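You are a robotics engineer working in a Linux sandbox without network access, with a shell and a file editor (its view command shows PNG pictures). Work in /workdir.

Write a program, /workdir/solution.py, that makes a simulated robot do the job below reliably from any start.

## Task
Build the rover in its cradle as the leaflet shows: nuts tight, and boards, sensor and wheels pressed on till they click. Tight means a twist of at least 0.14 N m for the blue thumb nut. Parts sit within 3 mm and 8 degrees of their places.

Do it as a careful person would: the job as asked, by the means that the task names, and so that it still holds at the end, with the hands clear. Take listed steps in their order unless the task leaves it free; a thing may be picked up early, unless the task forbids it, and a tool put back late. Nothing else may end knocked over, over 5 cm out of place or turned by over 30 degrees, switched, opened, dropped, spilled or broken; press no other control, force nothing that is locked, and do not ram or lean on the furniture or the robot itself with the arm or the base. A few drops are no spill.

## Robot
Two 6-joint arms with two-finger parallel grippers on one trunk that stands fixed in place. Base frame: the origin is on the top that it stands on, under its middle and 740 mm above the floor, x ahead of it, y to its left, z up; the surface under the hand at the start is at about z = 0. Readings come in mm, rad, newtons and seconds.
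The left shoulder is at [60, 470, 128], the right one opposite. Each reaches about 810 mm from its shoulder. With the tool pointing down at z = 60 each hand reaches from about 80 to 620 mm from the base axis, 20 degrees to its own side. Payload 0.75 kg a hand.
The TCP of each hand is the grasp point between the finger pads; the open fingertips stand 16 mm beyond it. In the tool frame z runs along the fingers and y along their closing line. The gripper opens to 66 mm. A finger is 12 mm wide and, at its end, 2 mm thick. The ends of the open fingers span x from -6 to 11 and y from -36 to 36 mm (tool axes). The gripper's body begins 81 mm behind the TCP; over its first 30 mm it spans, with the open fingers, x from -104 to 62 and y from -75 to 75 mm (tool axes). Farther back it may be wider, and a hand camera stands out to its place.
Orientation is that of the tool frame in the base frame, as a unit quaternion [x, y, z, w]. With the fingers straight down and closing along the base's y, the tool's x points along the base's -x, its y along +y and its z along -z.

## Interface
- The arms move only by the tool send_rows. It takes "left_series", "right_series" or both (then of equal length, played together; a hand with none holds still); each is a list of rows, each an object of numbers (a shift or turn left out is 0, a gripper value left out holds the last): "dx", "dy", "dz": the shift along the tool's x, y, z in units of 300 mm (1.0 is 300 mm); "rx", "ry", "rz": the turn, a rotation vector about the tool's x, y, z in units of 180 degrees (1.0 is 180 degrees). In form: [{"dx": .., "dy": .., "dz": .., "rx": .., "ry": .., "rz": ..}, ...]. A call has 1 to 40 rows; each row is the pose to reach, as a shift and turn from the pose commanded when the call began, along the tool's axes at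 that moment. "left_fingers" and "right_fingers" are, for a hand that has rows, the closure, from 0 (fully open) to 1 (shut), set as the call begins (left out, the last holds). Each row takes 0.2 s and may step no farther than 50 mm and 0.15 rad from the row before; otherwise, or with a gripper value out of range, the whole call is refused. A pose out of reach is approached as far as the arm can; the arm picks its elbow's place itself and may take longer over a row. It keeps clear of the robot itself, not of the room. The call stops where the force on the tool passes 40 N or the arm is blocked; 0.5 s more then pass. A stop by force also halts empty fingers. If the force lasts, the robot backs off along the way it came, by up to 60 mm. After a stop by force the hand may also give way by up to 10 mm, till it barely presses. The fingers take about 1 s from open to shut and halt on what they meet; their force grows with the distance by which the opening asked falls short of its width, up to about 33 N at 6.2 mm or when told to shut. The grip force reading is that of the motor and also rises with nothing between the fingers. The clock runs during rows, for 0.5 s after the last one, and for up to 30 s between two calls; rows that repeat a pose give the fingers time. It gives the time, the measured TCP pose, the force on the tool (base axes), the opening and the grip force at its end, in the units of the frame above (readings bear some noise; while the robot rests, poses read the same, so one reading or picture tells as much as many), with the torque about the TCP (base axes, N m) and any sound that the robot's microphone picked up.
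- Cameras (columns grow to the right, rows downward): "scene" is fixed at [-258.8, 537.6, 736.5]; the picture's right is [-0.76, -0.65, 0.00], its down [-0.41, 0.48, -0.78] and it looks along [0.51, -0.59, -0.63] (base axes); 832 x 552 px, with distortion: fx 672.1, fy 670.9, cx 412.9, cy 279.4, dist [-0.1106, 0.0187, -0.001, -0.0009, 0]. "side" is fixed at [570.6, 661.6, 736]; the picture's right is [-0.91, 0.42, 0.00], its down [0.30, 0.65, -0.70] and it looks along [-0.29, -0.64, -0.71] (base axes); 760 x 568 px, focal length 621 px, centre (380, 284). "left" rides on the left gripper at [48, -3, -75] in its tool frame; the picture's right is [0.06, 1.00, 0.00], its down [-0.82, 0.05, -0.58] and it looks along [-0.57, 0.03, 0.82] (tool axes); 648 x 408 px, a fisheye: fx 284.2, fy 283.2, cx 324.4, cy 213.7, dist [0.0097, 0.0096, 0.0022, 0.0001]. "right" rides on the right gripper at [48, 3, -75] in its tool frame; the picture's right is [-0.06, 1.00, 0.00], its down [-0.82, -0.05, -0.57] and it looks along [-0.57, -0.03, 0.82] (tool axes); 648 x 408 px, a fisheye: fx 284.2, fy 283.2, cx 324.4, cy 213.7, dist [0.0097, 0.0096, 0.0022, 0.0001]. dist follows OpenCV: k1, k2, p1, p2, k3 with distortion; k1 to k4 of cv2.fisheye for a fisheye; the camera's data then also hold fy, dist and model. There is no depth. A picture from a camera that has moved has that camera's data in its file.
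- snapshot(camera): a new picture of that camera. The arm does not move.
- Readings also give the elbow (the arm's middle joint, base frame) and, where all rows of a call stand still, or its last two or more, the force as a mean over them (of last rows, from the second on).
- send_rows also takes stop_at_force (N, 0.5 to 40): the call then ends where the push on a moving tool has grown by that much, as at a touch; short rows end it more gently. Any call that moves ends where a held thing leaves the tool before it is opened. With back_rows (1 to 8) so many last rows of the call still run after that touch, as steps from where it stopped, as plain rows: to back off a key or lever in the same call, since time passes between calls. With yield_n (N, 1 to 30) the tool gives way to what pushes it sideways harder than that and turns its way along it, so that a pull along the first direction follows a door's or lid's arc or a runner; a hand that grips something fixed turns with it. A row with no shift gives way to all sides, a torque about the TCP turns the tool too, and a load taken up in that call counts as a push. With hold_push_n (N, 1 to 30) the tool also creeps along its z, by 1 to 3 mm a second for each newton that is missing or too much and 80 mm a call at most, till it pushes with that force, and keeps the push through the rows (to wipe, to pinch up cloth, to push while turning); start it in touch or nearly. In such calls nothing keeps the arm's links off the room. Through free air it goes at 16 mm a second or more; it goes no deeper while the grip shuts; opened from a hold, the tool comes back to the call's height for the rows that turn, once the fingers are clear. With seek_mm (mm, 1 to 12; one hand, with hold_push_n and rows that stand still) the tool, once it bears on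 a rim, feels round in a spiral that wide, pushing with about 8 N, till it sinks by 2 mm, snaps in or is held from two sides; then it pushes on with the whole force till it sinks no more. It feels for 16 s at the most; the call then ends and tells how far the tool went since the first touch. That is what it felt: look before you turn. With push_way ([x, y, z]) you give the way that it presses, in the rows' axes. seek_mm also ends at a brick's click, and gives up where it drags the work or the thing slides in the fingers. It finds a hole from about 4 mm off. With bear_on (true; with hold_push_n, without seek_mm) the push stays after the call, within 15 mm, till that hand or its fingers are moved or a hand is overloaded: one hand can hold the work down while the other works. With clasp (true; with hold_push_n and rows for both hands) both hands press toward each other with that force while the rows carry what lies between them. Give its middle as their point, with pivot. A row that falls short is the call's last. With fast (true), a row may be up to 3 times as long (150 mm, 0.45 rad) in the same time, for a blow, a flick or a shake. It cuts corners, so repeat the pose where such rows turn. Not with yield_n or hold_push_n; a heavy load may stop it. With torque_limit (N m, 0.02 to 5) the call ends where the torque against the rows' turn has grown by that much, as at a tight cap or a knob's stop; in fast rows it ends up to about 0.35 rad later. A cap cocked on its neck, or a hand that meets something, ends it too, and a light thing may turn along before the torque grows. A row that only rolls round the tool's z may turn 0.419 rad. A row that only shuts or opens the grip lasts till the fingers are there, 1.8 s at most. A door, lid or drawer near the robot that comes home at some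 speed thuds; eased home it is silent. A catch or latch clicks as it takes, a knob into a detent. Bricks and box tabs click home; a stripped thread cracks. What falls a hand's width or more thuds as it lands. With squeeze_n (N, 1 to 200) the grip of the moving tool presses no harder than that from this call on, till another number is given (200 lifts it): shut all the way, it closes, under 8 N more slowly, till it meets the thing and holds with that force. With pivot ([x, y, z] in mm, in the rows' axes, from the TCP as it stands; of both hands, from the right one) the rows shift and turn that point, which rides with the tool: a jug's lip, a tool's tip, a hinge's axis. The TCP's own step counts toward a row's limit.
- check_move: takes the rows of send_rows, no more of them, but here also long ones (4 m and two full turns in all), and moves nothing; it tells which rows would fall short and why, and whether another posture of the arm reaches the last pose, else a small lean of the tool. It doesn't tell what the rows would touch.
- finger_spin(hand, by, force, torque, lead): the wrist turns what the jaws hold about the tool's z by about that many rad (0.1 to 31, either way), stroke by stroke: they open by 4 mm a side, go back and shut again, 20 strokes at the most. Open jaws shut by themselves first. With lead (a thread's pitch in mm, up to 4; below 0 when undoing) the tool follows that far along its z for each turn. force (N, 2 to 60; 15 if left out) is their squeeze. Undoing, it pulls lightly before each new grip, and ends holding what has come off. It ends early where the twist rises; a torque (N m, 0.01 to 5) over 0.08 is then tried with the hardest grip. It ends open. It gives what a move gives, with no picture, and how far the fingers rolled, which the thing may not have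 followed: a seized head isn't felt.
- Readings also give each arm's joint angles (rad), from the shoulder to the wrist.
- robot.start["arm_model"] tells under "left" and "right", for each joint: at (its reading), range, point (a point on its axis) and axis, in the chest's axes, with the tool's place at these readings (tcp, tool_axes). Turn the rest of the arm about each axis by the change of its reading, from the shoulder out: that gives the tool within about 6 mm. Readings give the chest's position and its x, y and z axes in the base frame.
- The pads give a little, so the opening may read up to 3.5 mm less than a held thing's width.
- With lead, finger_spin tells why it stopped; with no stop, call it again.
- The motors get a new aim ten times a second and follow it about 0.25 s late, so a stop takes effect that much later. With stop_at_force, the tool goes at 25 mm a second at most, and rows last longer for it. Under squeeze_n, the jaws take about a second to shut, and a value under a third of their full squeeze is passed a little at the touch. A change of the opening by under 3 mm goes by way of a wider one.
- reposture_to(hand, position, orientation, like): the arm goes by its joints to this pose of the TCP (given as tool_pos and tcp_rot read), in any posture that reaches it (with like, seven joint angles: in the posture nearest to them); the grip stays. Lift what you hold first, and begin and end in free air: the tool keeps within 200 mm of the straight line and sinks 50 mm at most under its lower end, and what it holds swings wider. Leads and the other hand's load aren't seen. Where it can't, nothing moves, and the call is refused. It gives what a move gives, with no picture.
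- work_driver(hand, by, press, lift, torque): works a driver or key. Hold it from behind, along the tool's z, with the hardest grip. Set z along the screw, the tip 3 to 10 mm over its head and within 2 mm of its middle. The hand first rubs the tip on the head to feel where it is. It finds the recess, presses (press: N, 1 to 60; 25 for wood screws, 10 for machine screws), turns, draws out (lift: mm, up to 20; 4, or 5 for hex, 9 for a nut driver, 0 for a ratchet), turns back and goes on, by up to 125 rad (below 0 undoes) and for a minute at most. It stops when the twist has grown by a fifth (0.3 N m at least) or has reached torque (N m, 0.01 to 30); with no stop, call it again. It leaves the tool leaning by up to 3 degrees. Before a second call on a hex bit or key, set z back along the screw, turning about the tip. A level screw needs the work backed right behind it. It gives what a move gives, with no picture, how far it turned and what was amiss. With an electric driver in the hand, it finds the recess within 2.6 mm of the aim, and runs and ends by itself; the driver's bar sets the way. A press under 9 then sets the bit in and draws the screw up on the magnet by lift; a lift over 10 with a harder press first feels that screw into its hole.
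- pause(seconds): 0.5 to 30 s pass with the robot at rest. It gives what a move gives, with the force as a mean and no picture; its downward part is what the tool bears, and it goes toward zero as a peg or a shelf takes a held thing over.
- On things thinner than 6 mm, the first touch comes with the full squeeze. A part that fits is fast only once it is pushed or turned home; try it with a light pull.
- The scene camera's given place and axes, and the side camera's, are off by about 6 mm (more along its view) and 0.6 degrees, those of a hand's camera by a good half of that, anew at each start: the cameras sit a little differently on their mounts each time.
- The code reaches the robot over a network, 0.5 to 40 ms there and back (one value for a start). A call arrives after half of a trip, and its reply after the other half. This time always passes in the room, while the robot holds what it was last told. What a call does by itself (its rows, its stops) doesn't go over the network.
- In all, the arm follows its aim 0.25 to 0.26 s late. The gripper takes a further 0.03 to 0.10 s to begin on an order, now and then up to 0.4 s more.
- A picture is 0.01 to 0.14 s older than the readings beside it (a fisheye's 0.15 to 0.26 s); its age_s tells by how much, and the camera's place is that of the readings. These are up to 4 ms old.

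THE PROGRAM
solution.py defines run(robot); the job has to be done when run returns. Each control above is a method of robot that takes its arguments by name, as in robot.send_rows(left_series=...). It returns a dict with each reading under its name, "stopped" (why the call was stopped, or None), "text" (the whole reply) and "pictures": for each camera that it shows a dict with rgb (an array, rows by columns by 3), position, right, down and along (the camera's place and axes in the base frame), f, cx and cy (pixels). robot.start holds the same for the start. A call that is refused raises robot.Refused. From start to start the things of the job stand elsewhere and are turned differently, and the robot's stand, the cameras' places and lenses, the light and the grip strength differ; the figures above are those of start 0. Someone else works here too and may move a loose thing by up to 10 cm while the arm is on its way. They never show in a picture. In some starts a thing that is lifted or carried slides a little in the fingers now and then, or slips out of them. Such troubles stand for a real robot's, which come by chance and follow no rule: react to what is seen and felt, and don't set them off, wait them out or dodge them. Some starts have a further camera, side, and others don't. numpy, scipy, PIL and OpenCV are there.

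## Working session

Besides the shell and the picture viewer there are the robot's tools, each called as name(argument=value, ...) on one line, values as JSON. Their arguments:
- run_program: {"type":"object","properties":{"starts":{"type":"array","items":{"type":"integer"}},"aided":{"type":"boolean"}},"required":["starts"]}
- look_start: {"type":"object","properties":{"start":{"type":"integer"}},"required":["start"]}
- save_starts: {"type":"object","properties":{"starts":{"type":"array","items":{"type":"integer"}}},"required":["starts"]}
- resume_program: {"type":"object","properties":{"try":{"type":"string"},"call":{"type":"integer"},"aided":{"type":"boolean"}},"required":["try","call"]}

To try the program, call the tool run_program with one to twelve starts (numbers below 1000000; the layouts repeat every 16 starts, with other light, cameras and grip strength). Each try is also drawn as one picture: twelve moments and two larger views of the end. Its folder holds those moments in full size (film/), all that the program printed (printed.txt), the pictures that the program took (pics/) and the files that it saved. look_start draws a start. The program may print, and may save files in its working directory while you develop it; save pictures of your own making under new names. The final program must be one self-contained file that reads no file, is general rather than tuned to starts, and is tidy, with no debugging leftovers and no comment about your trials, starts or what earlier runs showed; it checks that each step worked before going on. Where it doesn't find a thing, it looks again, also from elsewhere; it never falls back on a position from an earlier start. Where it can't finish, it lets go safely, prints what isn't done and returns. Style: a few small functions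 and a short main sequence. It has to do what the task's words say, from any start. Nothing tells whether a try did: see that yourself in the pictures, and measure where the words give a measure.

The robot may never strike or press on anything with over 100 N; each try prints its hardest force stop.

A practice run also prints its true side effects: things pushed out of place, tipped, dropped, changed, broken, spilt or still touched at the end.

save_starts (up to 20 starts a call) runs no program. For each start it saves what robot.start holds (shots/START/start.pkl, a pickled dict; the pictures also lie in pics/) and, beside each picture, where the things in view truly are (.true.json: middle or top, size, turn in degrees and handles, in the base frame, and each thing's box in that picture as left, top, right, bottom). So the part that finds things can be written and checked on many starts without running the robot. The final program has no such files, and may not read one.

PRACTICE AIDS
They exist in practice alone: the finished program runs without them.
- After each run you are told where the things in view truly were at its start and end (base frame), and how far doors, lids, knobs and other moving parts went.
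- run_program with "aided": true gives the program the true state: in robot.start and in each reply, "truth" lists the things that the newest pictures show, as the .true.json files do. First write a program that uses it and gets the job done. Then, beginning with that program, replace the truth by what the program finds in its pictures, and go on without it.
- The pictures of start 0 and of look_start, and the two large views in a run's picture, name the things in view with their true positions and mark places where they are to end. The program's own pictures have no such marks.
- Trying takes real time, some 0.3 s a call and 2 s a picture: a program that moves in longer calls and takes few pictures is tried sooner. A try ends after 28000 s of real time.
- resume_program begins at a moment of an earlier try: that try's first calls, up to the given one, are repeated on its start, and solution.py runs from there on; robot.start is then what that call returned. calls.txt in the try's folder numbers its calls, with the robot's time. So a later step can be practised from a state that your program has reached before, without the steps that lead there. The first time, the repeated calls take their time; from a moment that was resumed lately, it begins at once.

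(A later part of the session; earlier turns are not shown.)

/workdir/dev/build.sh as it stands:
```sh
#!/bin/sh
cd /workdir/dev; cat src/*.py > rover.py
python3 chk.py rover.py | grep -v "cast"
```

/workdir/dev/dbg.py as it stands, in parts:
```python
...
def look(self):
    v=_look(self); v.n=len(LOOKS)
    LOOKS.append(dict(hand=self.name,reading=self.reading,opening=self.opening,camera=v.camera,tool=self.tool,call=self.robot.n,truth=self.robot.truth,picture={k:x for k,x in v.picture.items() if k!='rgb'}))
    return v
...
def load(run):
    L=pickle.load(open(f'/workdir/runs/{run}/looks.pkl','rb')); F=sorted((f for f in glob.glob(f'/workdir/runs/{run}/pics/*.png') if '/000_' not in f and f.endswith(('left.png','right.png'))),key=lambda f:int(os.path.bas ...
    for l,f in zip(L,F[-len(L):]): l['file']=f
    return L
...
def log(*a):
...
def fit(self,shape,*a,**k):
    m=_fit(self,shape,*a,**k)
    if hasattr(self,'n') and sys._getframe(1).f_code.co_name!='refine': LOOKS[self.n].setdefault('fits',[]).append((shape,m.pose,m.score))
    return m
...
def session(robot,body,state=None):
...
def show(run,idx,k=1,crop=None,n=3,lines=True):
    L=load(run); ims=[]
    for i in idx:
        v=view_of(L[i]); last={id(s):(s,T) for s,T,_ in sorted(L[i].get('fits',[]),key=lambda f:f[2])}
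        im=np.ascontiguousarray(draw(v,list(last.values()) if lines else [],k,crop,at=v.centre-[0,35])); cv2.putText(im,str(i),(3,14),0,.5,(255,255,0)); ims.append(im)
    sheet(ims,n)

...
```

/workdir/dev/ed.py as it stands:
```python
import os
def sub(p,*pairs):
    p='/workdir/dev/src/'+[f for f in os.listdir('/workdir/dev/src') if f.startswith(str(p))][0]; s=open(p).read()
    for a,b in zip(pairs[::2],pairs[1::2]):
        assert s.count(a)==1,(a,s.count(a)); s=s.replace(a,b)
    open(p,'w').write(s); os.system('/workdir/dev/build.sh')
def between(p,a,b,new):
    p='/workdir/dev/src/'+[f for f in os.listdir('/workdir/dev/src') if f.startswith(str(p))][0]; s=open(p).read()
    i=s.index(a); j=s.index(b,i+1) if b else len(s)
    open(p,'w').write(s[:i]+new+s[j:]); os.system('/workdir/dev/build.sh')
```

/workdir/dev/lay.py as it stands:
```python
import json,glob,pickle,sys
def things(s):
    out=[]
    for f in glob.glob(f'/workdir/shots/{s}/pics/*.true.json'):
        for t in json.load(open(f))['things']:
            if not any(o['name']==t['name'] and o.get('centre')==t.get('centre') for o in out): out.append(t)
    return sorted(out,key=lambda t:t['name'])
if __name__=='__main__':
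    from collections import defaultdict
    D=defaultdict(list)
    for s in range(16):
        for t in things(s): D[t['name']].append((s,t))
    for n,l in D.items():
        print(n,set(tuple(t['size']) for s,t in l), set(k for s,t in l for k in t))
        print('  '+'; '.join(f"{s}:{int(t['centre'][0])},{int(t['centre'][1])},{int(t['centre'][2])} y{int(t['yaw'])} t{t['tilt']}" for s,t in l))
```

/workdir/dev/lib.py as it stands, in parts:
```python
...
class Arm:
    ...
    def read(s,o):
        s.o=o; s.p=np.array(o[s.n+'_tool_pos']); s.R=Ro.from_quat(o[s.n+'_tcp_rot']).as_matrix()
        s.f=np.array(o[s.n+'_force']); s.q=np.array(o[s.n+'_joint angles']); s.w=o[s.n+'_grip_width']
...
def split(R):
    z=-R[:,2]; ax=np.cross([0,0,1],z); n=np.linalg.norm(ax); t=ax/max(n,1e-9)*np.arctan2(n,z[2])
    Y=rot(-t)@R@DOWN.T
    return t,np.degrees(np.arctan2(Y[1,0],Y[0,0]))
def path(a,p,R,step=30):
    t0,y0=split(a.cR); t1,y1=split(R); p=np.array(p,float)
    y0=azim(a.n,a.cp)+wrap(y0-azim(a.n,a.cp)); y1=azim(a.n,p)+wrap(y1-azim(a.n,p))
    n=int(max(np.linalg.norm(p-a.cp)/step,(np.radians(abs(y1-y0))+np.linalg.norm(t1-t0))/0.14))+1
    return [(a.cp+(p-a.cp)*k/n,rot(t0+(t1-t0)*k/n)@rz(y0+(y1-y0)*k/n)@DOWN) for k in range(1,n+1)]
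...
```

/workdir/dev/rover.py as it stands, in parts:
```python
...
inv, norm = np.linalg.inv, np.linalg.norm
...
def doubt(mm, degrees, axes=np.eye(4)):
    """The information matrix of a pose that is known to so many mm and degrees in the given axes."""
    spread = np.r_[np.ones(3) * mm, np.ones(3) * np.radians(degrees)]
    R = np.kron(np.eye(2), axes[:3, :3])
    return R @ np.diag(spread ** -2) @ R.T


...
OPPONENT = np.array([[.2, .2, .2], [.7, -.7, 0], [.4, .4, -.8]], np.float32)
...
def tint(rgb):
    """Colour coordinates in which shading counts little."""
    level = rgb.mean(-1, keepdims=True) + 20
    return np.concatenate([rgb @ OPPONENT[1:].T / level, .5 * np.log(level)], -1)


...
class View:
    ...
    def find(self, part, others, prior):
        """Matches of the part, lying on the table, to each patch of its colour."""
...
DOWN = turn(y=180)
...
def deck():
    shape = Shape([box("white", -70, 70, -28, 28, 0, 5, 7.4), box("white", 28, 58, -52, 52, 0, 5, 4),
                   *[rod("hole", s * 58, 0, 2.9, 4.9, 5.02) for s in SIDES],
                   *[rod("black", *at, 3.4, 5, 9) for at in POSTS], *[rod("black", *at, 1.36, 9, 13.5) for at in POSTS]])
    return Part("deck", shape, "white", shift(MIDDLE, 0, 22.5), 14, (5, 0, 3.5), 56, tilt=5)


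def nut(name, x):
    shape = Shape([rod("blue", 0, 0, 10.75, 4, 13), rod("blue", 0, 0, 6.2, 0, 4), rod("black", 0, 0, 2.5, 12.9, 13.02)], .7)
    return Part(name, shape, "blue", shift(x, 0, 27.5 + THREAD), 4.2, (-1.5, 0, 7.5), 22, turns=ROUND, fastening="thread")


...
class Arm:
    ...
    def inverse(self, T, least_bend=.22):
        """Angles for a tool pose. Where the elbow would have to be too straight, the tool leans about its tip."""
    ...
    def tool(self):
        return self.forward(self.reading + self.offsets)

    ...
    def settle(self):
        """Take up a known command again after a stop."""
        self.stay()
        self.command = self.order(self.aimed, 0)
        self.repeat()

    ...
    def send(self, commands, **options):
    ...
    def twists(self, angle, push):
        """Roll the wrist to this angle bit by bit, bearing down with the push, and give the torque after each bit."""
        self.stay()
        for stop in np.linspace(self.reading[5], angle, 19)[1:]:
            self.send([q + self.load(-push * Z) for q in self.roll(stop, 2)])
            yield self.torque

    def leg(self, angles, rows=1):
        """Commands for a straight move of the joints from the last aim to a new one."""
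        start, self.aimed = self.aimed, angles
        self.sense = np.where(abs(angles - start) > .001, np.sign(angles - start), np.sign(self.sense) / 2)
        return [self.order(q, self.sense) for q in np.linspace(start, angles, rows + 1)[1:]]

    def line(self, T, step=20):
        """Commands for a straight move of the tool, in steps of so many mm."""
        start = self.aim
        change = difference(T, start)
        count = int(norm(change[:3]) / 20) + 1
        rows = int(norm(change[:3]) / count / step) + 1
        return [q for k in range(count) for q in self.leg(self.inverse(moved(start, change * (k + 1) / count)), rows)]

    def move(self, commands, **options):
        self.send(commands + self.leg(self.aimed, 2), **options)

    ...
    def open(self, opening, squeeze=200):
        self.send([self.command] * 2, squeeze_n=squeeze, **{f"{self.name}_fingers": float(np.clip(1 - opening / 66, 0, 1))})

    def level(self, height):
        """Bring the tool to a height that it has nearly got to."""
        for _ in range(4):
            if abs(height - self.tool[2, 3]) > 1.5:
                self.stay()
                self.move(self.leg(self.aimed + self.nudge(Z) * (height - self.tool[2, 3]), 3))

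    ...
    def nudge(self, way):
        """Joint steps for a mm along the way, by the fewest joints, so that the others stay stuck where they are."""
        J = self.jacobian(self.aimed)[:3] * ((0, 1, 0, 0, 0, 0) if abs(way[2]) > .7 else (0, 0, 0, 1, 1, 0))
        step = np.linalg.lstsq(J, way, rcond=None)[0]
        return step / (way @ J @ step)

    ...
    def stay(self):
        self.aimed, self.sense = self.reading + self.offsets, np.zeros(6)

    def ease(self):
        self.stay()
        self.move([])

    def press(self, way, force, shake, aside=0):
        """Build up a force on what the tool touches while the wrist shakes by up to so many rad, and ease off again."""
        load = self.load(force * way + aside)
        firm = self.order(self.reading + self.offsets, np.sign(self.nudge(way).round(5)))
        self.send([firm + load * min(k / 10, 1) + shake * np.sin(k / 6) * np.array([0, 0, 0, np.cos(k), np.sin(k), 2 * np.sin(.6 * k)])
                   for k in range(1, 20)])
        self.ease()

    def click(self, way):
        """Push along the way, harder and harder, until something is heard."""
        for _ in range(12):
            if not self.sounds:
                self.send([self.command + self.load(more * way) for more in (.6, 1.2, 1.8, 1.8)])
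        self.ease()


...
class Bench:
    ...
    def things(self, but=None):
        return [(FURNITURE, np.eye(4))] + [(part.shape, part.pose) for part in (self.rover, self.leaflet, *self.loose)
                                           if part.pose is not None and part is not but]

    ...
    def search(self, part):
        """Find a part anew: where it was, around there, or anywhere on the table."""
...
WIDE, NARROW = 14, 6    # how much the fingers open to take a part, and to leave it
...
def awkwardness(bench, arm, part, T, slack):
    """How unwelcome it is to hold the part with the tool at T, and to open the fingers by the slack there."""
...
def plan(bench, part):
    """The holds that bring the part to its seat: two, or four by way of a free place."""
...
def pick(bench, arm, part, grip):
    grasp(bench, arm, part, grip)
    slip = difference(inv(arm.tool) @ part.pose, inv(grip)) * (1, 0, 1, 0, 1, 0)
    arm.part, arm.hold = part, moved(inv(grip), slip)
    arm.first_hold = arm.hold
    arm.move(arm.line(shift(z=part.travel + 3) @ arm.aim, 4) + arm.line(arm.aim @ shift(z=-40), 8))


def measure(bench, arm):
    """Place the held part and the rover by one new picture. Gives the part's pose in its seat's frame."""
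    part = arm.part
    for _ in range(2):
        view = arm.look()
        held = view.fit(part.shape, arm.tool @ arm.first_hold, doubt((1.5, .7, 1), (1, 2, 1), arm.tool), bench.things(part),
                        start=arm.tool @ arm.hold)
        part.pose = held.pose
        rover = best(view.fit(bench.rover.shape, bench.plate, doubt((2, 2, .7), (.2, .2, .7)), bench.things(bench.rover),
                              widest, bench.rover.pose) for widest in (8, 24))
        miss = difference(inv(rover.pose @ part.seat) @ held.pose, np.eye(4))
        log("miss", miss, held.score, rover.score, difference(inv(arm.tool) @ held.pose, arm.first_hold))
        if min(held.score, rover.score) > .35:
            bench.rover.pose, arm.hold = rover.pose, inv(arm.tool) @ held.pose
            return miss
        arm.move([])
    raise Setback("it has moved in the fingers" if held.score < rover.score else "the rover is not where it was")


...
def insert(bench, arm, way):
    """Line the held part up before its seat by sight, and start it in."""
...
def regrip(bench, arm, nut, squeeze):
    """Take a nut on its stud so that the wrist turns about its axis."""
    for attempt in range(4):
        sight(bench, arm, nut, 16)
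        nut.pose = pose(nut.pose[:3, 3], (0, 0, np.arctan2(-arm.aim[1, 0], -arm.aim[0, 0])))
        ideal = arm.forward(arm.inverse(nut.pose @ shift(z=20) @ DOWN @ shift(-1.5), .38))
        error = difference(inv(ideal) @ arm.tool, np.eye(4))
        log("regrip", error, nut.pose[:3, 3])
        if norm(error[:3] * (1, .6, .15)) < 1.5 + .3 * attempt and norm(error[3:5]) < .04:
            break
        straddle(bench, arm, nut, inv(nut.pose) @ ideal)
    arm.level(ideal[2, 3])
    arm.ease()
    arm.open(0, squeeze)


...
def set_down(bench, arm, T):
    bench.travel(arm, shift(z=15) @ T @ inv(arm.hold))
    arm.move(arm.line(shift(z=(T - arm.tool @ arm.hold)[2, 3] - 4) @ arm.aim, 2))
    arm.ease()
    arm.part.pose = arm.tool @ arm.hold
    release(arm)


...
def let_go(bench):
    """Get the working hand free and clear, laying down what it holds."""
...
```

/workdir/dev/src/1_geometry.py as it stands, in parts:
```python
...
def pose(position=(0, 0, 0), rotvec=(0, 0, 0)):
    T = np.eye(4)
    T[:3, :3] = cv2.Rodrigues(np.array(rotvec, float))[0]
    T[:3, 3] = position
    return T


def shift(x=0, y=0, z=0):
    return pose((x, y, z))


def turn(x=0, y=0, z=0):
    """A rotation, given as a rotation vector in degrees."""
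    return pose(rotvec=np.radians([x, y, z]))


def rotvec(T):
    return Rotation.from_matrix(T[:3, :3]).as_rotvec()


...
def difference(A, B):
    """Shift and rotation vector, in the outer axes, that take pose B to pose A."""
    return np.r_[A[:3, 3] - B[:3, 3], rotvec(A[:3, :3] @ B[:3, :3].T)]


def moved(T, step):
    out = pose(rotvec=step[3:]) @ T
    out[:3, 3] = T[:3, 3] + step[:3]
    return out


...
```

View /workdir/dev/m.png

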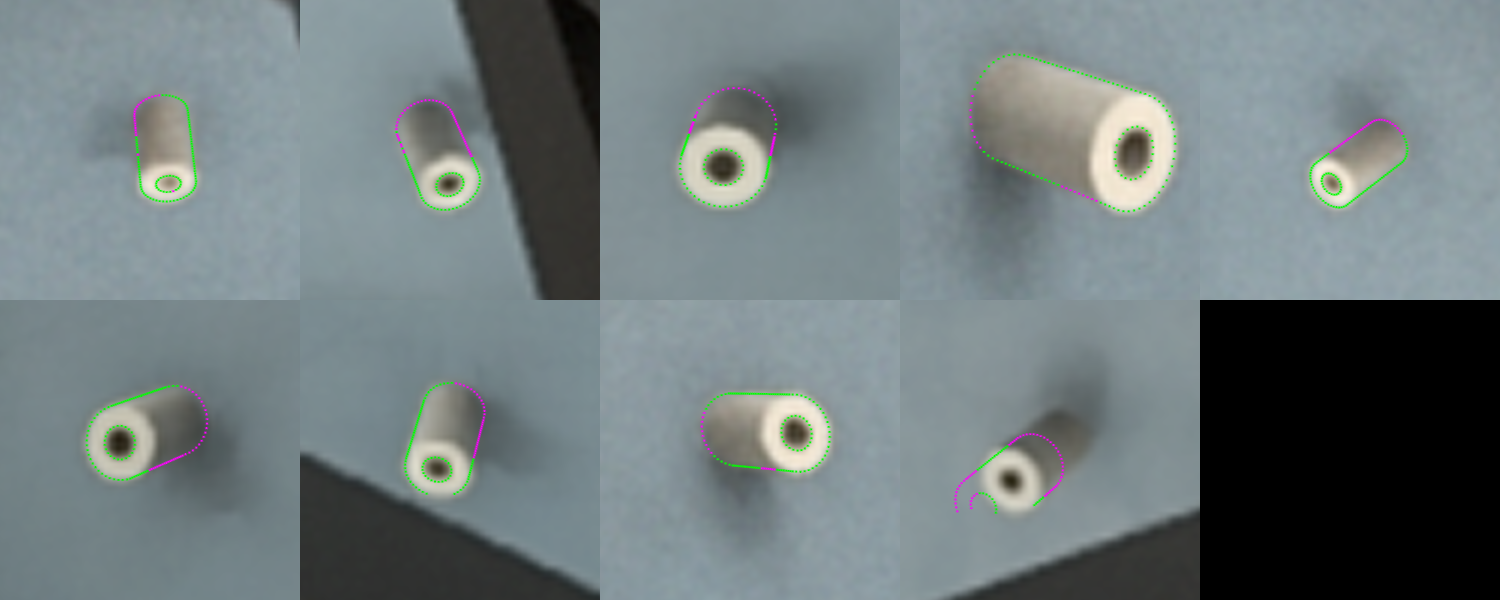

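```bash
cd /workdir/runs && grep -n -A32 "^[0-9/]* deck" 050_start29/log.txt | cut -c1-220 | grep -v "truth" | head -50; cd /workdir/dev; python3 - <<'EOF'
import re,glob
import numpy as np
for d in sorted(glob.glob('/workdir/runs/050_*')):
    part=None; out=[]
    for l in open(d+'/log.txt'):
        m=re.match(r'\d+/\d+ ([a-z ]+) (left|right) [\d.]+ [\d.]+ (\d)',l)
        if m: part=m.group(1); first=True
        if ' miss ' in l and first:
            first=False; h=np.array(re.findall(r'\[([^\]]*)\]',l)[-1].split(),float)
            if np.linalg.norm(h[:3])>2.2 or np.linalg.norm(h[3:])>3: out.append((part,h.tolist()))
    print(d[-7:],out)
EOF
```

```text
101:270/102 deck left 6.47 11.84 0 [481.0 337.2 10.2] [-15.7 0.0 179.3]
102-275/104 pick [-0.4 0.5 -0.3 -0.3 0.1 0.1] [-0.2 0.3 0.1 0.0 0.1 0.1]
103-277/104 closed [1.3 0.7 -0.1 0.3 -0.2 0.0] 54.90 30.70
104-  ! 278 send_rows {'stopped': 'stopped in row 12 (left hand): the held thing left the tool; the commanded pose is now the measured one'}
105-The deck: the left arm was stopped.
107-278/104 SETBACK
108:288/106 deck left 6.45 11.84 0 [481.1 335.9 10.7] [-15.7 0.0 179.3]
109-292/108 pick [-0.0 -0.1 -0.3 0.0 -0.1 0.4] [-0.1 0.1 -0.2 0.1 0.0 0.2]
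110-294/108 closed [1.9 1.1 -0.1 0.2 -0.4 0.1] 54.90 30.60
111-  ! 295 send_rows {'stopped': 'stopped in row 13 (left hand): the held thing left the tool; the commanded pose is now the measured one'}
112-The deck: the left arm was stopped.
114-295/108 SETBACK
115:305/110 deck left 6.26 11.84 0 [478.7 328.9 10.8] [-15.7 0.0 179.3]
116-309/112 pick [-1.4 0.6 -0.5 -0.1 0.1 0.3] [-0.2 0.8 -0.1 0.0 0.0 0.1]
117-311/113 pick [0.5 0.3 -0.3 -0.2 -0.2 -0.0] [-0.6 0.6 -0.4 0.1 0.1 0.1]
118-313/113 closed [0.7 1.2 0.1 0.1 -0.1 0.4] 54.90 31.00
119-314/113 SAVE t=600
120-316/114 miss [-1.8 -3.2 29.6 0.1 -0.2 -0.6] 0.88 0.78 [0.1 0.3 0.4 0.2 0.0 0.2]
121-318/115 miss [-1.3 0.8 17.9 0.3 0.4 0.0] 0.89 0.69 [0.1 0.3 0.4 0.2 0.0 0.2]
122-320/116 miss [1.3 -1.6 18.0 -0.3 -0.3 0.0] 0.90 0.78 [0.1 0.3 0.4 0.2 0.0 0.2]
123-322/117 miss [0.3 1.4 17.0 0.0 -0.0 0.2] 0.90 0.80 [0.1 0.3 0.4 0.2 0.0 0.2]
124-324/118 miss [-0.5 -2.8 16.4 -0.2 -0.1 -0.1] 0.89 0.73 [0.1 0.3 0.4 0.2 0.0 0.2]
125-326/119 miss [0.1 -1.2 16.6 0.1 0.1 -0.2] 0.89 0.81 [0.1 0.3 0.4 0.2 0.0 0.2]
126-328/120 miss [1.2 -0.3 16.2 0.0 -0.1 0.2] 0.90 0.76 [0.1 0.3 0.4 0.2 0.0 0.2]
127-330/121 miss [0.2 -1.2 16.1 -0.2 -0.1 -0.0] 0.90 0.77 [0.1 0.3 0.4 0.2 0.0 0.2]
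128-332/122 miss [-0.2 1.8 18.2 0.0 0.1 0.1] 0.89 0.75 [0.1 0.3 0.4 0.2 0.0 0.2]
129-334/123 miss [0.9 -1.9 15.6 0.1 -0.3 -0.2] 0.89 0.79 [0.1 0.3 0.4 0.2 0.2 0.2]
130-336/124 miss [0.6 0.0 16.0 -0.1 -0.1 0.2] 0.90 0.80 [0.1 0.3 0.4 0.2 0.2 0.2]
131-337/124 dipped
132-338/125 miss [-0.5 0.7 11.9 0.5 0.4 0.0] 0.88 0.69 [0.1 0.3 0.4 0.2 0.2 0.2]
133-340/126 miss [-0.7 -0.2 2.9 0.2 0.5 -0.2] 0.87 0.73 [0.1 0.3 0.4 0.2 0.2 0.2]
134-342/126 pressed
135-343/127 miss [0.7 -0.1 0.3 0.3 -0.2 -0.6] 0.85 0.67 [0.1 0.3 0.5 0.1 0.8 0.2]
136-347/128 placed [0.3 -0.0 0.5 0.4 -0.1 -0.4] 0.89 0.72
137-347/128 SAVE done t=660
138-350/128 front nut left 9.37 7.82 0 [266.7 95.2 -1.4] [0.0 -0.0 0.0]
139-354/130 pick [-0.3 -1.2 0.3 0.1 -0.1 0.2] [-0.2 0.5 -0.1 0.1 0.0 0.2]
140-356/130 closed [1.4 -2.0 0.3 -0.5 -0.2 -0.1] 20.30 30.50
141-357/130 SAVE t=683
142-359/131 miss [2.2 -0.3 19.7 -0.2 1.0 0.0] 0.85 0.87 [-0.4 0.4 0.4 0.2 0.8 0.0]
143-361/132 miss [0.7 0.4 9.3 0.4 -0.8 0.1] 0.84 0.88 [-0.6 0.3 0.3 0.1 -0.2 -0.0]
144-363/133 miss [-0.5 -0.7 7.8 -0.1 0.2 0.0] 0.86 0.88 [-0.6 0.3 0.4 -0.1 0.2 -0.0]
145-365/134 miss [0.0 -1.0 7.1 -0.4 0.0 0.0] 0.82 0.89 [-0.5 0.3 0.3 0.1 0.2 0.0]
146-367/135 miss [-0.6 -1.3 7.5 -0.0 0.1 -0.0] 0.84 0.88 [-0.6 0.3 0.4 0.0 0.3 0.0]
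147-369/136 miss [0.2 -0.4 8.3 -0.3 -0.0 0.0] 0.85 0.90 [-0.5 0.3 0.4 0.2 0.2 -0.0]
start17 []
start18 []
start19 []
start20 [('deck', [2.4, -0.1, 0.7, -1.0, 1.6, -0.7])]
start21 []
start22 []
start23 [('right wheel', [0.0, 0.2, 2.6, 0.2, 1.6, 0.1])]
start24 []
start28 []
start29 []
start30 []
start31 []
```

```bash
cd /workdir/runs && grep -l -E "left the|slipp|leaves" */log.txt | head; grep -h -E "  ! " 04*/log.txt 050*/log.txt | grep -v -E "snap|torque" | sed -E 's/^  ! [0-9]+ //' | cut -c1-170 | sort | uniq -c | sort -rn | head -20; ls | tail -45 | tr '\n' ' '
```

```text
038_start0/log.txt
043_start9/log.txt
050_start29/log.txt
050_start30/log.txt
      2 send_rows {'heard': 'pop'}
      1 send_rows {'stopped': 'stopped in row 40 (right hand): the held thing left the tool; the commanded pose is now the measured one'}
      1 send_rows {'stopped': 'stopped in row 4 (right hand): the held thing left the tool; the commanded pose is now the measured one'}
      1 send_rows {'stopped': 'stopped in row 13 (left hand): the held thing left the tool; the commanded pose is now the measured one'}
      1 send_rows {'stopped': 'stopped in row 12 (left hand): the held thing left the tool; the commanded pose is now the measured one'}
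      1 reposture_to {'stopped': 'stopped (right hand): the held thing left the tool; the commanded pose is now the measured one', 'stopped (right hand)': 'the held thing left th
017_start3 018_start3 024_start3 029_start3 030_start3 031_start3 032_start3 033_start3 034_start3 035_start3 036_start3 037_start3 038_start0 038_start1 038_start10 038_start11 038_start15 038_start2 039_start1 040_start1 041_start0 043_start0 043_start10 043_start11 043_start9 044_start9 045_start9 046_start11 047_start11 048_start11 049_start11 050_start17 050_start18 050_start19 050_start20 050_start21 050_start22 050_start23 050_start24 050_start28 050_start29 050_start30 050_start31 051_start9 052_start9 
```

```bash
cd /workdir/runs && grep -B8 -A6 -E "left the" 038_start0/log.txt | cut -c1-200; ls 050_start29 | tr '\n' ' '; sed -n 276,283p 050_start29/calls.txt | cut -c1-300; grep truth 050_start29/log.txt | grep -o "('ver deck[^)]*)"; cat 050_start29/printed.txt | head
```

```text
434/127 dipped
The deck: the rover is not where it was.
   truth [('ar motor', 377, -11, 45, 90), ('r sleeve', 407, -60, 45, 0), ('ar motor', 377, -110, 45, 90), ('r sleeve', 292, -59, 45, 0), ('ery pack', 349, -59, 43, 0), ('ver deck', 350, -59, 63, 0), (
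435/128 SETBACK
451/130 deck left 10.11 12.67 0 [493.0 295.7 6.3] [-15.7 0.0 179.3]
455/132 pick [-0.1 0.4 1.0 -0.1 -0.0 0.1] [0.4 0.3 0.8 -0.0 -0.1 0.0]
457/132 closed [1.5 1.1 1.1 -0.1 -0.5 -0.1] 54.90
458/132 SAVE t=733
  ! 459 send_rows {'stopped': 'stopped in row 16 (left hand): the held thing left the tool; the commanded pose is now the measured one'}
The deck: the left arm was stopped.
   truth [('ar motor', 377, -11, 45, 90), ('r sleeve', 407, -60, 45, 0), ('ar motor', 376, -110, 45, 90), ('r sleeve', 292, -59, 45, 0), ('ery pack', 349, -59, 43, 0), ('ver deck', 576, 185, 7, 0), ('
459/132 SETBACK
The deck: no arm can bring it to its place.
   truth [('ar motor', 377, -11, 45, 90), ('r sleeve', 407, -60, 45, 0), ('ar motor', 376, -110, 45, 90), ('r sleeve', 292, -59, 45, 0), ('ery pack', 349, -59, 43, 0), ('ver deck', 576, 185, 7, 0), ('
494/146 SETBACK
calls.txt film film.png log.txt looks.pkl pics printed.txt solution.py state1007.pkl state1025.pkl state1036.pkl state1052.pkl state1063.pkl state1079.pkl state113.pkl state128.pkl state146.pkl state156.pkl state171.pkl state186.pkl state219.pkl state235.pkl state267.pkl state278.pkl state295.pkl state314.pkl state347.pkl state357.pkl state620.pkl state632.pkl state67.pkl state75.pkl state92.pkl state938.pkl state948.pkl state966.pkl state980.pkl state993.pkl 276 528.6 s send_rows
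277 529.7 s send_rows
278 532.5 s send_rows
279 533.3 s reposture_to
280 534.4 s send_rows
281 536.6 s send_rows
282 539.4 s send_rows
283 539.4 s snapshot
('ver deck', 475, 341, 15, 6)
('ver deck', 475, 339, 15, 6)
('ver deck', 473, 333, 16, 7)
```

```bash
cd /workdir/dev && grep -v truth ../runs/050_start22/log.txt | tail -22 | cut -c1-200; python3 - <<'EOF'
from dbg import *
L=load('050_start22')
n=len(L); show('050_start22',[n-2,n-1],n=2,lines=False)
EOF
cat t4.py
```

```text
113/45 miss [0.6 -1.3 9.0 -0.2 -0.2 0.0] 0.68 0.77 [-0.3 -0.1 0.3 0.5 -0.8 0.1]
115/46 miss [-1.4 1.3 9.6 0.7 0.1 0.0] 0.72 0.80 [-0.3 0.1 0.2 0.2 -0.8 0.1]
117/47 miss [0.6 -0.5 10.4 -0.8 0.4 -0.1] 0.65 0.78 [-0.1 -0.1 -0.1 0.9 -0.3 0.2]
118/47 dipped
119/48 miss [-0.1 0.3 2.7 0.4 0.5 -0.6] 0.64 0.79 [-0.3 0.3 0.3 0.3 -0.8 0.5]
121/48 pressed
122/49 miss [-0.3 -0.4 0.7 -0.4 0.9 -0.5] 0.60 0.78 [-0.1 0.0 -0.0 1.1 -0.4 0.3]
126/50 placed [-0.8 -0.4 1.2 -0.7 0.8 -0.2] 0.87 0.79
126/50 SAVE done t=260
129/50 battery left 14.22 14.94 0 [70.8 265.9 -5.1] [0.0 -0.0 0.0]
The battery: it is not where it was.
131/51 SETBACK
The battery: no arm can bring it to its place.
140/53 SETBACK
The battery: no arm can bring it to its place.
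175/67 SETBACK
The battery: no arm can bring it to its place.
211/81 SETBACK
The battery: no arm can bring it to its place.
247/95 SETBACK
Gave up: the battery could not be mounted. Not done: battery, front sleeve, rear sleeve, deck, front nut, rear nut, sensor, controller, shield, right wheel, left wheel.
real 471 cpu 41
from dbg import *
Arm.may_reach=lambda s,T:True; Arm.open=lambda *a:None
class V: 
    def bare(s,p): return True
def world(s):
    T=lay.things(s); b=Bench(None,kit()); b.overview=[V()]
    get=lambda n:[t for t in T if n in t['name']]
    c=get('chassis')[0]['centre']; b.plate=b.rover.pose=shift(c[0],c[1],34)
    l=get('leaflet')[0]; b.leaflet.pose=shift(*l['centre'][:2])@turn(z=l['yaw']+90)@shift(-90)
    for p in b.loose:
        k=p.name.split()[-1]; c=sorted(get('gear' if k=='motor' else k),key=lambda t:t['centre'][1 if k in('motor','wheel') else 0])
        if not c: print('missing',p.name); continue
        t=c[-(p.name.split()[0] in('left','rear'))]; U=shift(*t['centre'][:2])@turn(z=t['yaw'])
        p.pose={'right motor':U@turn(z=-4)@shift(1,7),'left motor':U@turn(z=184)@shift(1,-7),'deck':U@turn(z=90)@shift(z=t['centre'][2]-7),
          'right wheel':U@shift(0,9.6,28)@turn(x=90),'left wheel':U@shift(0,-9.6,28)@turn(x=-90)}.get(p.name,U@turn(z=90))
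    return b
if __name__=='__main__':
  for s in map(int,sys.argv[1:]):
    b=world(s); out=[]
    for p in list(b.loose):
        try:
            r=plan(b,p); h=r[-1]; q=h.arm.inverse(h.pose@h.grip)
            if total(r)>25 or len(r)>2: out.append(f"{p.name}:{'>'.join(h.arm.name[0] for h in r[::2])} {[round(h.cost) for h in r]} e{q[2]:.1f} {(r[0].grip)[:3,2]} {r[1].pose[:2,3]}")
        except Setback: out.append(f'{p.name}: NONE {p.pose[:2,3].round()}')
        except TypeError: pass
        b.loose.remove(p); b.rover.shape=b.rover.shape.joined(p.shape,p.seat)
    print(s,'; '.join(out),flush=True)
```

View /workdir/dev/m.png

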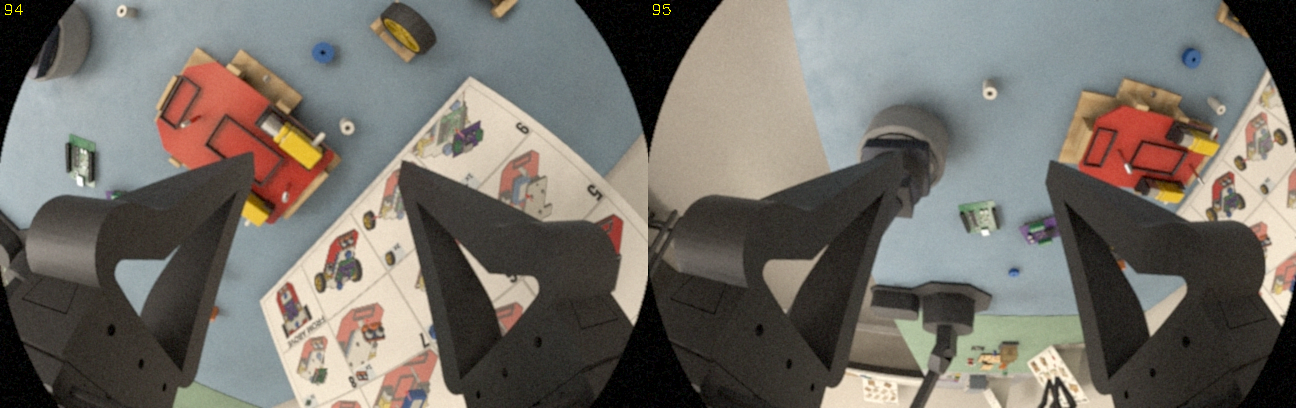

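```bash
cd /workdir/dev && python3 - <<'EOF'
from dbg import *
show('050_start22',[51,52,53],n=2,lines=False)
b=pickle.load(open('/workdir/runs/050_start22/state140.pkl','rb'))
p=b.loose[0]; print(p.name,p.pose[:3,3],rotvec(p.pose)*57.3); arm=b.arms[1]
for dx in (-24,0,24):
  for t in (0,180):
    for pitch in range(-50,51,10):
      for lean in (-20,0,20):
        g=shift(dx,0,12)@turn(y=pitch)@turn(x=lean)@DOWN@shift(-3,0,-12)
        T=p.pose@turn(z=t)@g
        c=awkwardness(b,arm,p,T,WIDE)
        if c<np.inf: print(dx,t,pitch,lean,round(c,1),T[:3,3],norm((T[:3,3]-arm.shoulder)[:2]).round(),arm.inverse(T))
EOF
sed -n 138,141p ../runs/050_start22/calls.txt
```

```text
battery [ 49.73 356.07  -2.63] [  0.06  -0.66 157.19]
138 281.5 s snapshot
139 282.7 s send_rows
140 283.9 s send_rows
141 285.6 s reposture_to
```

View /workdir/dev/m.png

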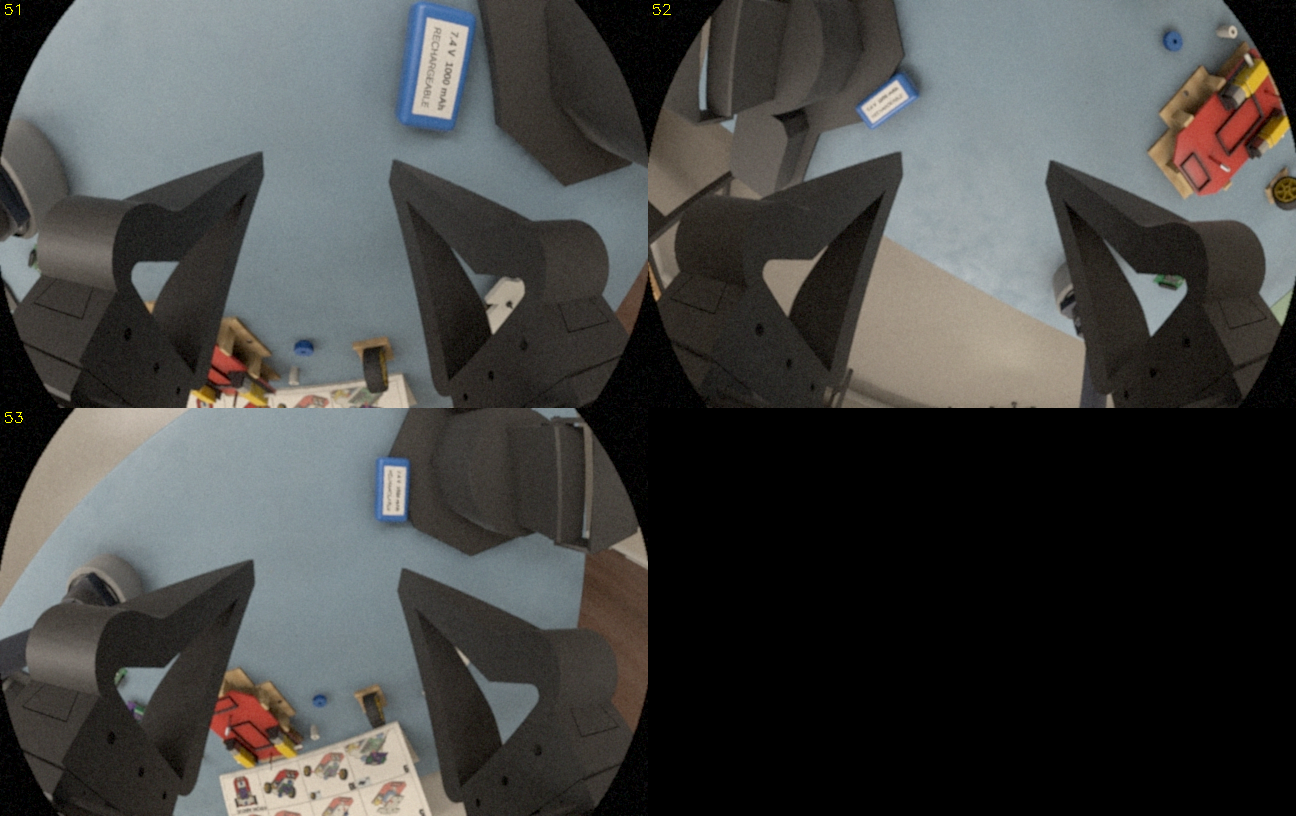

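```bash
cd /workdir/dev && nproc && cat > t5.py <<'EOF'
from dbg import *
import rover, multiprocessing as mp
KEY={'motor':'motor','battery':'pack','sleeve':'sleeve','deck':'deck','nut':'nut','sensor':'sensor','controller':'board','shield':'shield','wheel':'wheel'}
def one(a):
    d,w=a
    if w:
        def tint(rgb):
            level = rgb.mean(-1, keepdims=True) + 20
            return np.concatenate([rgb @ OPPONENT[1:].T / level, w * np.log(level)], -1)
        rover.tint=tint
    f=sorted(glob.glob(d+'/state*.pkl'),key=lambda f:int(f.split('state')[-1][:-4]))[0]; b=pickle.load(open(f,'rb'))
    L=pickle.load(open(d+'/looks.pkl','rb')); n=int(f.split('state')[-1][:-4])
    T={(t['name'],tuple(t['centre'])) for l in L if l['call']<=n+5 for t in l['truth'] or []}
    for p in b.loose: p.pose=None
    others=b.things(); out=[]
    for p in b.loose:
        if p.name.startswith('rear'): continue
        C=np.array([c for n,c in T if KEY[p.name.split()[-1]] in n and not('motor' in p.name and 'shield' in n)])
        if p.name.split()[0] in('left','right'): good=C[(C[:,1]==C[:,1].max()) if 'left' in p.name else C[:,1]==C[:,1].min()]
        else: good=C
        M=[m for v in b.overview for m in v.find(p,others,doubt((8, 8, 1 + p.tilt), (p.tilt, p.tilt, 10))) if m.pose is not None]
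        dist=lambda m,c: norm(m.pose[:2,3]-c[:2])
        tp=min(max([m.score for m in M if dist(m,c)<20]+[0]) for c in good)
        fp=max([m.score for m in M if min(dist(m,c) for c in C)>=20]+[0])
        out.append((p.name,tp,fp))
    return out
if __name__=='__main__':
  D=sorted(glob.glob(f'/workdir/runs/{sys.argv[1]}_*'))
  for w in map(float,sys.argv[2:]):
    R=mp.Pool(os.cpu_count()).map(one,[(d,w) for d in D]); print('w',w)
    for k,(n,_,_) in enumerate(R[0]): print(f'{n:14}',np.sort([r[k][1] for r in R])[:5],np.sort([r[k][2] for r in R])[::-1][:4])
EOF
time python3 t5.py 050 .5 .3 .2
```

```text
2
w 0.5
right motor    [0.82 0.85 0.86 0.87 0.87] [0.51 0.48 0.47 0.46]
left motor     [0.82 0.83 0.84 0.85 0.86] [0.53 0.48 0.48 0.48]
battery        [0.71 0.73 0.78 0.78 0.78] [0 0 0 0]
front sleeve   [0.   0.   0.44 0.47 0.49] [0.59 0.23 0.22 0.  ]
deck           [0.64 0.66 0.73 0.79 0.79] [0.4 0.  0.  0. ]
front nut      [0.72 0.74 0.77 0.78 0.81] [0.51 0.36 0.3  0.28]
sensor         [0.24 0.58 0.61 0.67 0.7 ] [0 0 0 0]
controller     [0.61 0.66 0.69 0.7  0.71] [0 0 0 0]
shield         [0.73 0.78 0.81 0.82 0.84] [0 0 0 0]
right wheel    [0.78 0.81 0.81 0.82 0.82] [0.1 0.  0.  0. ]
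left wheel     [0.63 0.68 0.7  0.74 0.76] [0.1 0.  0.  0. ]
w 0.3
right motor    [0.86 0.87 0.88 0.88 0.88] [0.55 0.52 0.51 0.49]
left motor     [0.85 0.86 0.86 0.88 0.88] [0.56 0.53 0.52 0.52]
battery        [0.76 0.78 0.8  0.82 0.83] [0 0 0 0]
front sleeve   [0.53 0.55 0.57 0.6  0.62] [0.6  0.4  0.33 0.28]
deck           [0.56 0.59 0.71 0.76 0.77] [0.43 0.32 0.28 0.  ]
front nut      [0.76 0.78 0.8  0.81 0.82] [0.55 0.4  0.39 0.37]
sensor         [0.24 0.6  0.65 0.69 0.72] [0 0 0 0]
controller     [0.59 0.64 0.68 0.69 0.69] [0 0 0 0]
shield         [0.74 0.81 0.83 0.84 0.85] [0 0 0 0]
right wheel    [0.79 0.82 0.82 0.83 0.83] [0.24 0.18 0.   0.  ]
left wheel     [0.67 0.75 0.75 0.76 0.76] [0.24 0.18 0.   0.  ]
w 0.2
right motor    [0.87 0.88 0.89 0.89 0.89] [0.56 0.54 0.52 0.51]
left motor     [0.86 0.87 0.87 0.89 0.89] [0.58 0.54 0.54 0.53]
battery        [0.78 0.8  0.81 0.84 0.85] [0 0 0 0]
front sleeve   [0.63 0.63 0.65 0.68 0.68] [0.61 0.41 0.38 0.36]
deck           [0.31 0.54 0.71 0.74 0.76] [0.45 0.35 0.3  0.  ]
front nut      [0.78 0.8  0.82 0.82 0.82] [0.56 0.42 0.41 0.37]
sensor         [0.24 0.61 0.66 0.69 0.72] [0 0 0 0]
controller     [0.58 0.64 0.67 0.69 0.69] [0 0 0 0]
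shield         [0.75 0.82 0.84 0.84 0.86] [0 0 0 0]
right wheel    [0.8  0.83 0.83 0.83 0.83] [0.26 0.23 0.16 0.  ]
left wheel     [0.72 0.74 0.75 0.77 0.78] [0.26 0.23 0.16 0.  ]
real	4m21.124s
user	8m28.921s
sys	0m1.440s
```

```bash
cd /workdir/dev && python3 - <<'EOF'
from ed import *
sub(2,'.5 * np.log(level)','.25 * np.log(level)')
s=open('t5.py').read()
s=s.replace("        out.append((p.name,tp,fp))","""        out.append((p.name,tp,fp))
        if tp<.58 or fp>.5 and 'motor' not in p.name: print(d[-7:],p.name,good.tolist(),[(round(float(m.score),2),m.pose[:3,3].round().tolist()) for m in M if m.score>.2],flush=True)""")
open('t5.py','w').write(s)
EOF
python3 t5.py 050 0
```

```text
start17 deck [[382.0, 359.0, 10.0]] [(0.56, [388.0, 355.0, 5.0])]
start21 deck [[403.0, 287.0, 16.0]] [(0.31, [401.0, 274.0, 2.0]), (0.2, [398.0, 289.0, 8.0])]
start23 front sleeve [[267.0, 116.0, 11.0], [448.0, -151.0, 11.0]] [(0.26, [191.0, -135.0, 0.0]), (0.62, [454.0, -154.0, -0.0]), (0.66, [455.0, -152.0, -0.0]), (0.51, [276.0, 114.0, -0.0]), (0.56, [275.0, 117.0, -0.0]), (0.45, [278.0, 114.0, -0.0]), (0.6, [274.0, 115.0, -1.0]), (0.6, [187.0, -129.0, 0.0]), (0.49, [456.0, -153.0, -0.0]), (0.74, [273.0, 117.0, -1.0])]
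start28 front nut [[423.0, 124.0, 7.0], [431.0, -100.0, 7.0]] [(0.77, [434.0, -99.0, -1.0]), (0.55, [120.0, 57.0, 0.0]), (0.79, [432.0, -97.0, -1.0]), (0.86, [433.0, -100.0, -1.0]), (0.77, [425.0, 125.0, -1.0]), (0.78, [432.0, -100.0, -1.0]), (0.79, [425.0, 121.0, -1.0]), (0.63, [424.0, 123.0, -1.0]), (0.84, [425.0, 123.0, -1.0]), (0.62, [432.0, -102.0, -1.0]), (0.8, [426.0, 123.0, -1.0])]
start28 sensor [[502.0, -62.0, 14.0]] [(0.24, [504.0, -63.0, 1.0])]
w 0.0
right motor    [0.87 0.88 0.88 0.88 0.89] [0.55 0.53 0.52 0.5 ]
left motor     [0.85 0.86 0.86 0.88 0.89] [0.57 0.53 0.53 0.53]
battery        [0.77 0.79 0.81 0.83 0.84] [0 0 0 0]
front sleeve   [0.59 0.59 0.6  0.64 0.66] [0.6  0.4  0.34 0.3 ]
deck           [0.31 0.56 0.71 0.75 0.76] [0.44 0.34 0.29 0.  ]
front nut      [0.77 0.79 0.81 0.81 0.82] [0.55 0.41 0.41 0.37]
sensor         [0.24 0.61 0.66 0.69 0.72] [0 0 0 0]
controller     [0.58 0.64 0.67 0.69 0.69] [0 0 0 0]
shield         [0.74 0.81 0.84 0.84 0.85] [0 0 0 0]
right wheel    [0.8  0.83 0.83 0.83 0.83] [0.25 0.18 0.   0.  ]
left wheel     [0.69 0.75 0.76 0.76 0.77] [0.25 0.18 0.   0.  ]
```

```bash
cd /workdir/dev; python3 - <<'EOF'
import re,glob
import numpy as np
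for d in sorted(glob.glob('/workdir/runs/050_*')+glob.glob('/workdir/runs/043_*')+glob.glob('/workdir/runs/038_*')):
    part=None; out=[]; pre=False; moved=[]
    for l in open(d+'/log.txt'):
        m=re.match(r'\d+/\d+ ([a-z ]+) (left|right) [\d.]+ [\d.]+ (\d)',l)
        if m: part=m.group(1); pre=True; h=None
        if ' miss ' in l and pre: h=np.array(re.findall(r'\[([^\]]*)\]',l)[-1].split(),float)
        if 'dipped' in l and pre and h is not None: pre=False; out.append(f'{h[2]:.1f}')
        if 'it is not where' in l: moved.append(l.split(':')[0][4:])
    print(d[-11:],' '.join(out),moved)
EOF
```

```text
/038_start0 0.6 -2.3 3.4 1.2 1.7 -1.0 -1.1 []
/038_start1 0.6 0.5 []
038_start10 0.2 1.4 -0.2 1.1 []
038_start11 -0.2 0.3 []
038_start15 -1.0 0.6 1.2 -0.3 1.4 0.9 1.1 0.6 1.6 0.3 []
/038_start2 1.1 -0.2 0.0 0.3 0.9 0.4 0.0 []
/043_start0 2.4 -0.4 -0.9 0.3 -0.4 2.8 0.2 0.3 -0.2 -0.5 -0.2 -0.1 -0.2 []
043_start10 0.6 0.1 -1.4 0.7 -0.4 0.3 1.1 0.5 -0.4 -0.0 0.4 0.0 -0.0 []
043_start11 0.3 -0.2 -0.8 0.2 -0.3 0.1 0.5 0.2 -0.3 -0.1 -0.1 -0.2 -0.3 []
/043_start9 0.8 0.3 -1.2 -0.3 0.5 0.1 0.0 0.5 []
050_start17 -0.4 -0.4 -1.1 0.0 -0.1 0.1 0.1 0.5 -0.4 0.1 -0.1 -0.2 -0.3 ['front sleeve']
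050_start18 -0.0 -0.4 -0.8 -0.1 []
050_start19 0.7 -0.3 -0.9 0.1 0.0 -0.4 0.5 0.0 -0.4 ['right motor']
050_start20 0.1 -0.4 -1.1 0.4 0.0 0.7 0.3 0.2 -0.2 -1.1 -0.1 -0.0 0.3 []
050_start21 -0.1 -0.7 -0.9 -0.2 0.3 0.2 0.1 0.4 -0.3 []
050_start22 -0.4 -0.1 ['battery']
050_start23 0.7 -0.5 -1.0 -0.2 0.3 0.2 0.5 0.2 -0.1 -0.1 -0.1 2.6 -0.3 []
050_start24 -0.1 0.1 -1.4 0.3 -0.4 0.5 0.4 0.5 -0.7 -0.3 -0.3 -0.1 0.1 ['rear nut']
050_start28 1.6 0.5 0.2 0.0 -0.2 -0.1 0.2 0.0 -0.2 0.0 -0.2 -0.3 -0.1 []
050_start29 0.7 -0.3 1.1 0.6 0.1 0.4 0.4 0.5 1.6 -0.1 0.0 -0.1 0.1 ['right motor']
050_start30 -1.0 1.2 -1.0 -0.8 0.0 -0.1 -0.1 -0.1 ['rear nut', 'rear nut', 'rear nut', 'rear nut']
050_start31 0.2 -0.4 -1.1 -0.3 -0.0 -0.1 -0.1 0.9 -0.8 -0.0 -0.2 0.1 -0.1 ['right motor']
```

```bash
cd /workdir/dev && python3 - <<'EOF'
from ed import *
sub(3,'''(5, 0, 3.5), 56, tilt=5)''','''(5, 0, 3.5), 56, rests=(shift(), shift(z=10)), tilt=5)''')
sub(4,'''        """Roll the wrist to this angle bit by bit, bearing down with the push, and give the torque after each bit."""
        self.stay()
''','''        """Roll the wrist to this angle bit by bit, bearing down with the push, and give the torque after each bit."""
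''','''                self.stay()
                self.move(self.leg(self.aimed + self.nudge(Z)''','''                self.move(self.leg(self.aimed + self.nudge(Z)''',
'''    def ease(self):
        self.stay()
        self.move([])

''','',
'''                   for k in range(1, 20)])
        self.ease()
''','''                   for k in range(1, 20)])
        self.stay()
        self.move([])
''',
'''until something is heard."""
        for _ in range(12):
            if not self.sounds:
                self.send([self.command + self.load(more * way) for more in (.6, 1.2, 1.8, 1.8)])
        self.ease()
''','''until it snaps, and keep the push."""
        for _ in range(12):
            if not self.sounds.endswith("snap"):
                self.send([self.command + self.load(more * way) for more in (.6, 1.2, 1.8, 1.8)])
''')
sub(7,'''    arm.level(ideal[2, 3])
    arm.ease()
''','''    arm.level(ideal[2, 3])
''','''    arm.ease()
    arm.open(nut.width + 11)
    return''','''    arm.move([])
    arm.open(nut.width + 11)
    return''','''    arm.ease()
    arm.part.pose = arm.tool''','''    arm.stay()
    arm.move([])
    arm.part.pose = arm.tool''')
EOF
cat > /workdir/solution.py <<'EOF'
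import sys; sys.path.insert(0,'/workdir/dev')
from dbg import *
def body(b):
    p=b.loose[0]
    for z in (3.5,3.5,3.5,3.5,.5,.5,.5,.5):
        p.handle=(5,0,z)
        try:
            s=plan(b,p)[0]; arm=s.arm; T=p.pose
            pick(b,arm,p,s.grip)
            for k in range(3):
                v=arm.look(); m=v.fit(p.shape,arm.tool@arm.hold,doubt(4,4),(),16); log('held',z,m.score,difference(inv(arm.tool)@m.pose,arm.first_hold),arm.opening)
                if k<2: arm.move(arm.line(shift(z=-30 if k else 10)@arm.aim,3))
            set_down(b,arm,p.pose)
        except Setback as e:
            log('lost',z,str(e),arm.opening,arm.tool[:3,3]); print(arm.reply['text'][:300]); arm.look(); let_go(b); b.search(p)
def run(robot): session(robot,body,('050_start29',267))
EOF
```

```text
(no output)
```

resume_program(try="050_start29", call=267, aided=true)

```text
start 29: the program ran to its end; ended at 813 s after 178 calls; force stops 0; side effects: none; picture: runs/053_start29/film.png
truly, at the start (base frame, mm): gear motor middle [138.0, 112.0, 11.0], turned -153.0 degrees; spacer sleeve middle [154.0, 49.0, 11.0], turned -27.0 degrees; gear motor middle [186.0, -186.0, 11.0], turned -19.0 degrees; spacer sleeve middle [200.0, -65.0, 11.0], turned -80.0 degrees; battery pack middle [418.0, 106.0, 9.0], turned -116.0 degrees; rover deck middle [475.0, 341.0, 15.0], turned -13.0 degrees; rover wheel middle [390.0, 185.0, 27.0], turned 0.0 degrees; blue thumb nut middle [310.0, -212.0, 7.0], turned 39.0 degrees; rover wheel middle [390.0, -205.0, 27.0], turned 0.0 degrees; blue thumb nut middle [260.0, 98.0, 7.0], turned 89.0 degrees; rover controller board middle [268.0, -338.0, 5.0], turned -77.0 degrees; motor shield middle [63.0, -245.0, 10.0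], turned -76.0 degrees; distance sensor middle [443.0, -282.0, 14.0], turned 159.0 degrees; rover chassis middle [339.0, -10.0, 45.0], turned -90.0 degrees; rover leaflet middle [627.0, -71.0, 133.0], turned -95.0 degrees
truly, at the end (base frame, mm): gear motor middle [378.0, 39.0, 45.0], turned 175.0 degrees; spacer sleeve middle [408.0, -10.0, 45.0], turned -30.0 degrees; gear motor middle [377.0, -60.0, 45.0], turned 4.0 degrees; spacer sleeve middle [291.0, -10.0, 45.0], turned -34.0 degrees; battery pack middle [350.0, -11.0, 43.0], turned 90.0 degrees; rover deck middle [489.0, 329.0, 7.0], turned -8.0 degrees; rover wheel middle [390.0, 185.0, 27.0], turned 0.0 degrees; blue thumb nut middle [310.0, -212.0, 7.0], turned 39.0 degrees; rover wheel middle [390.0, -205.0, 27.0], turned 0.0 degrees; blue thumb nut middle [260.0, 98.0, 7.0], turned 89.0 degrees; rover controller board middle [268.0, -338.0, 5.0], turned -77.0 degrees; motor shield middle [63.0, -245.0, 10.0], turned -76.0 degrees; distance sensor middle [443.0, -282.0, 14.0], turned 159.0 degrees; rover chassis middle [338.0, -10.0, 45.0], turned -91.0 degrees; rover leaflet middle [627.0, -71.0, 133.0], turned -95.0 degrees
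```

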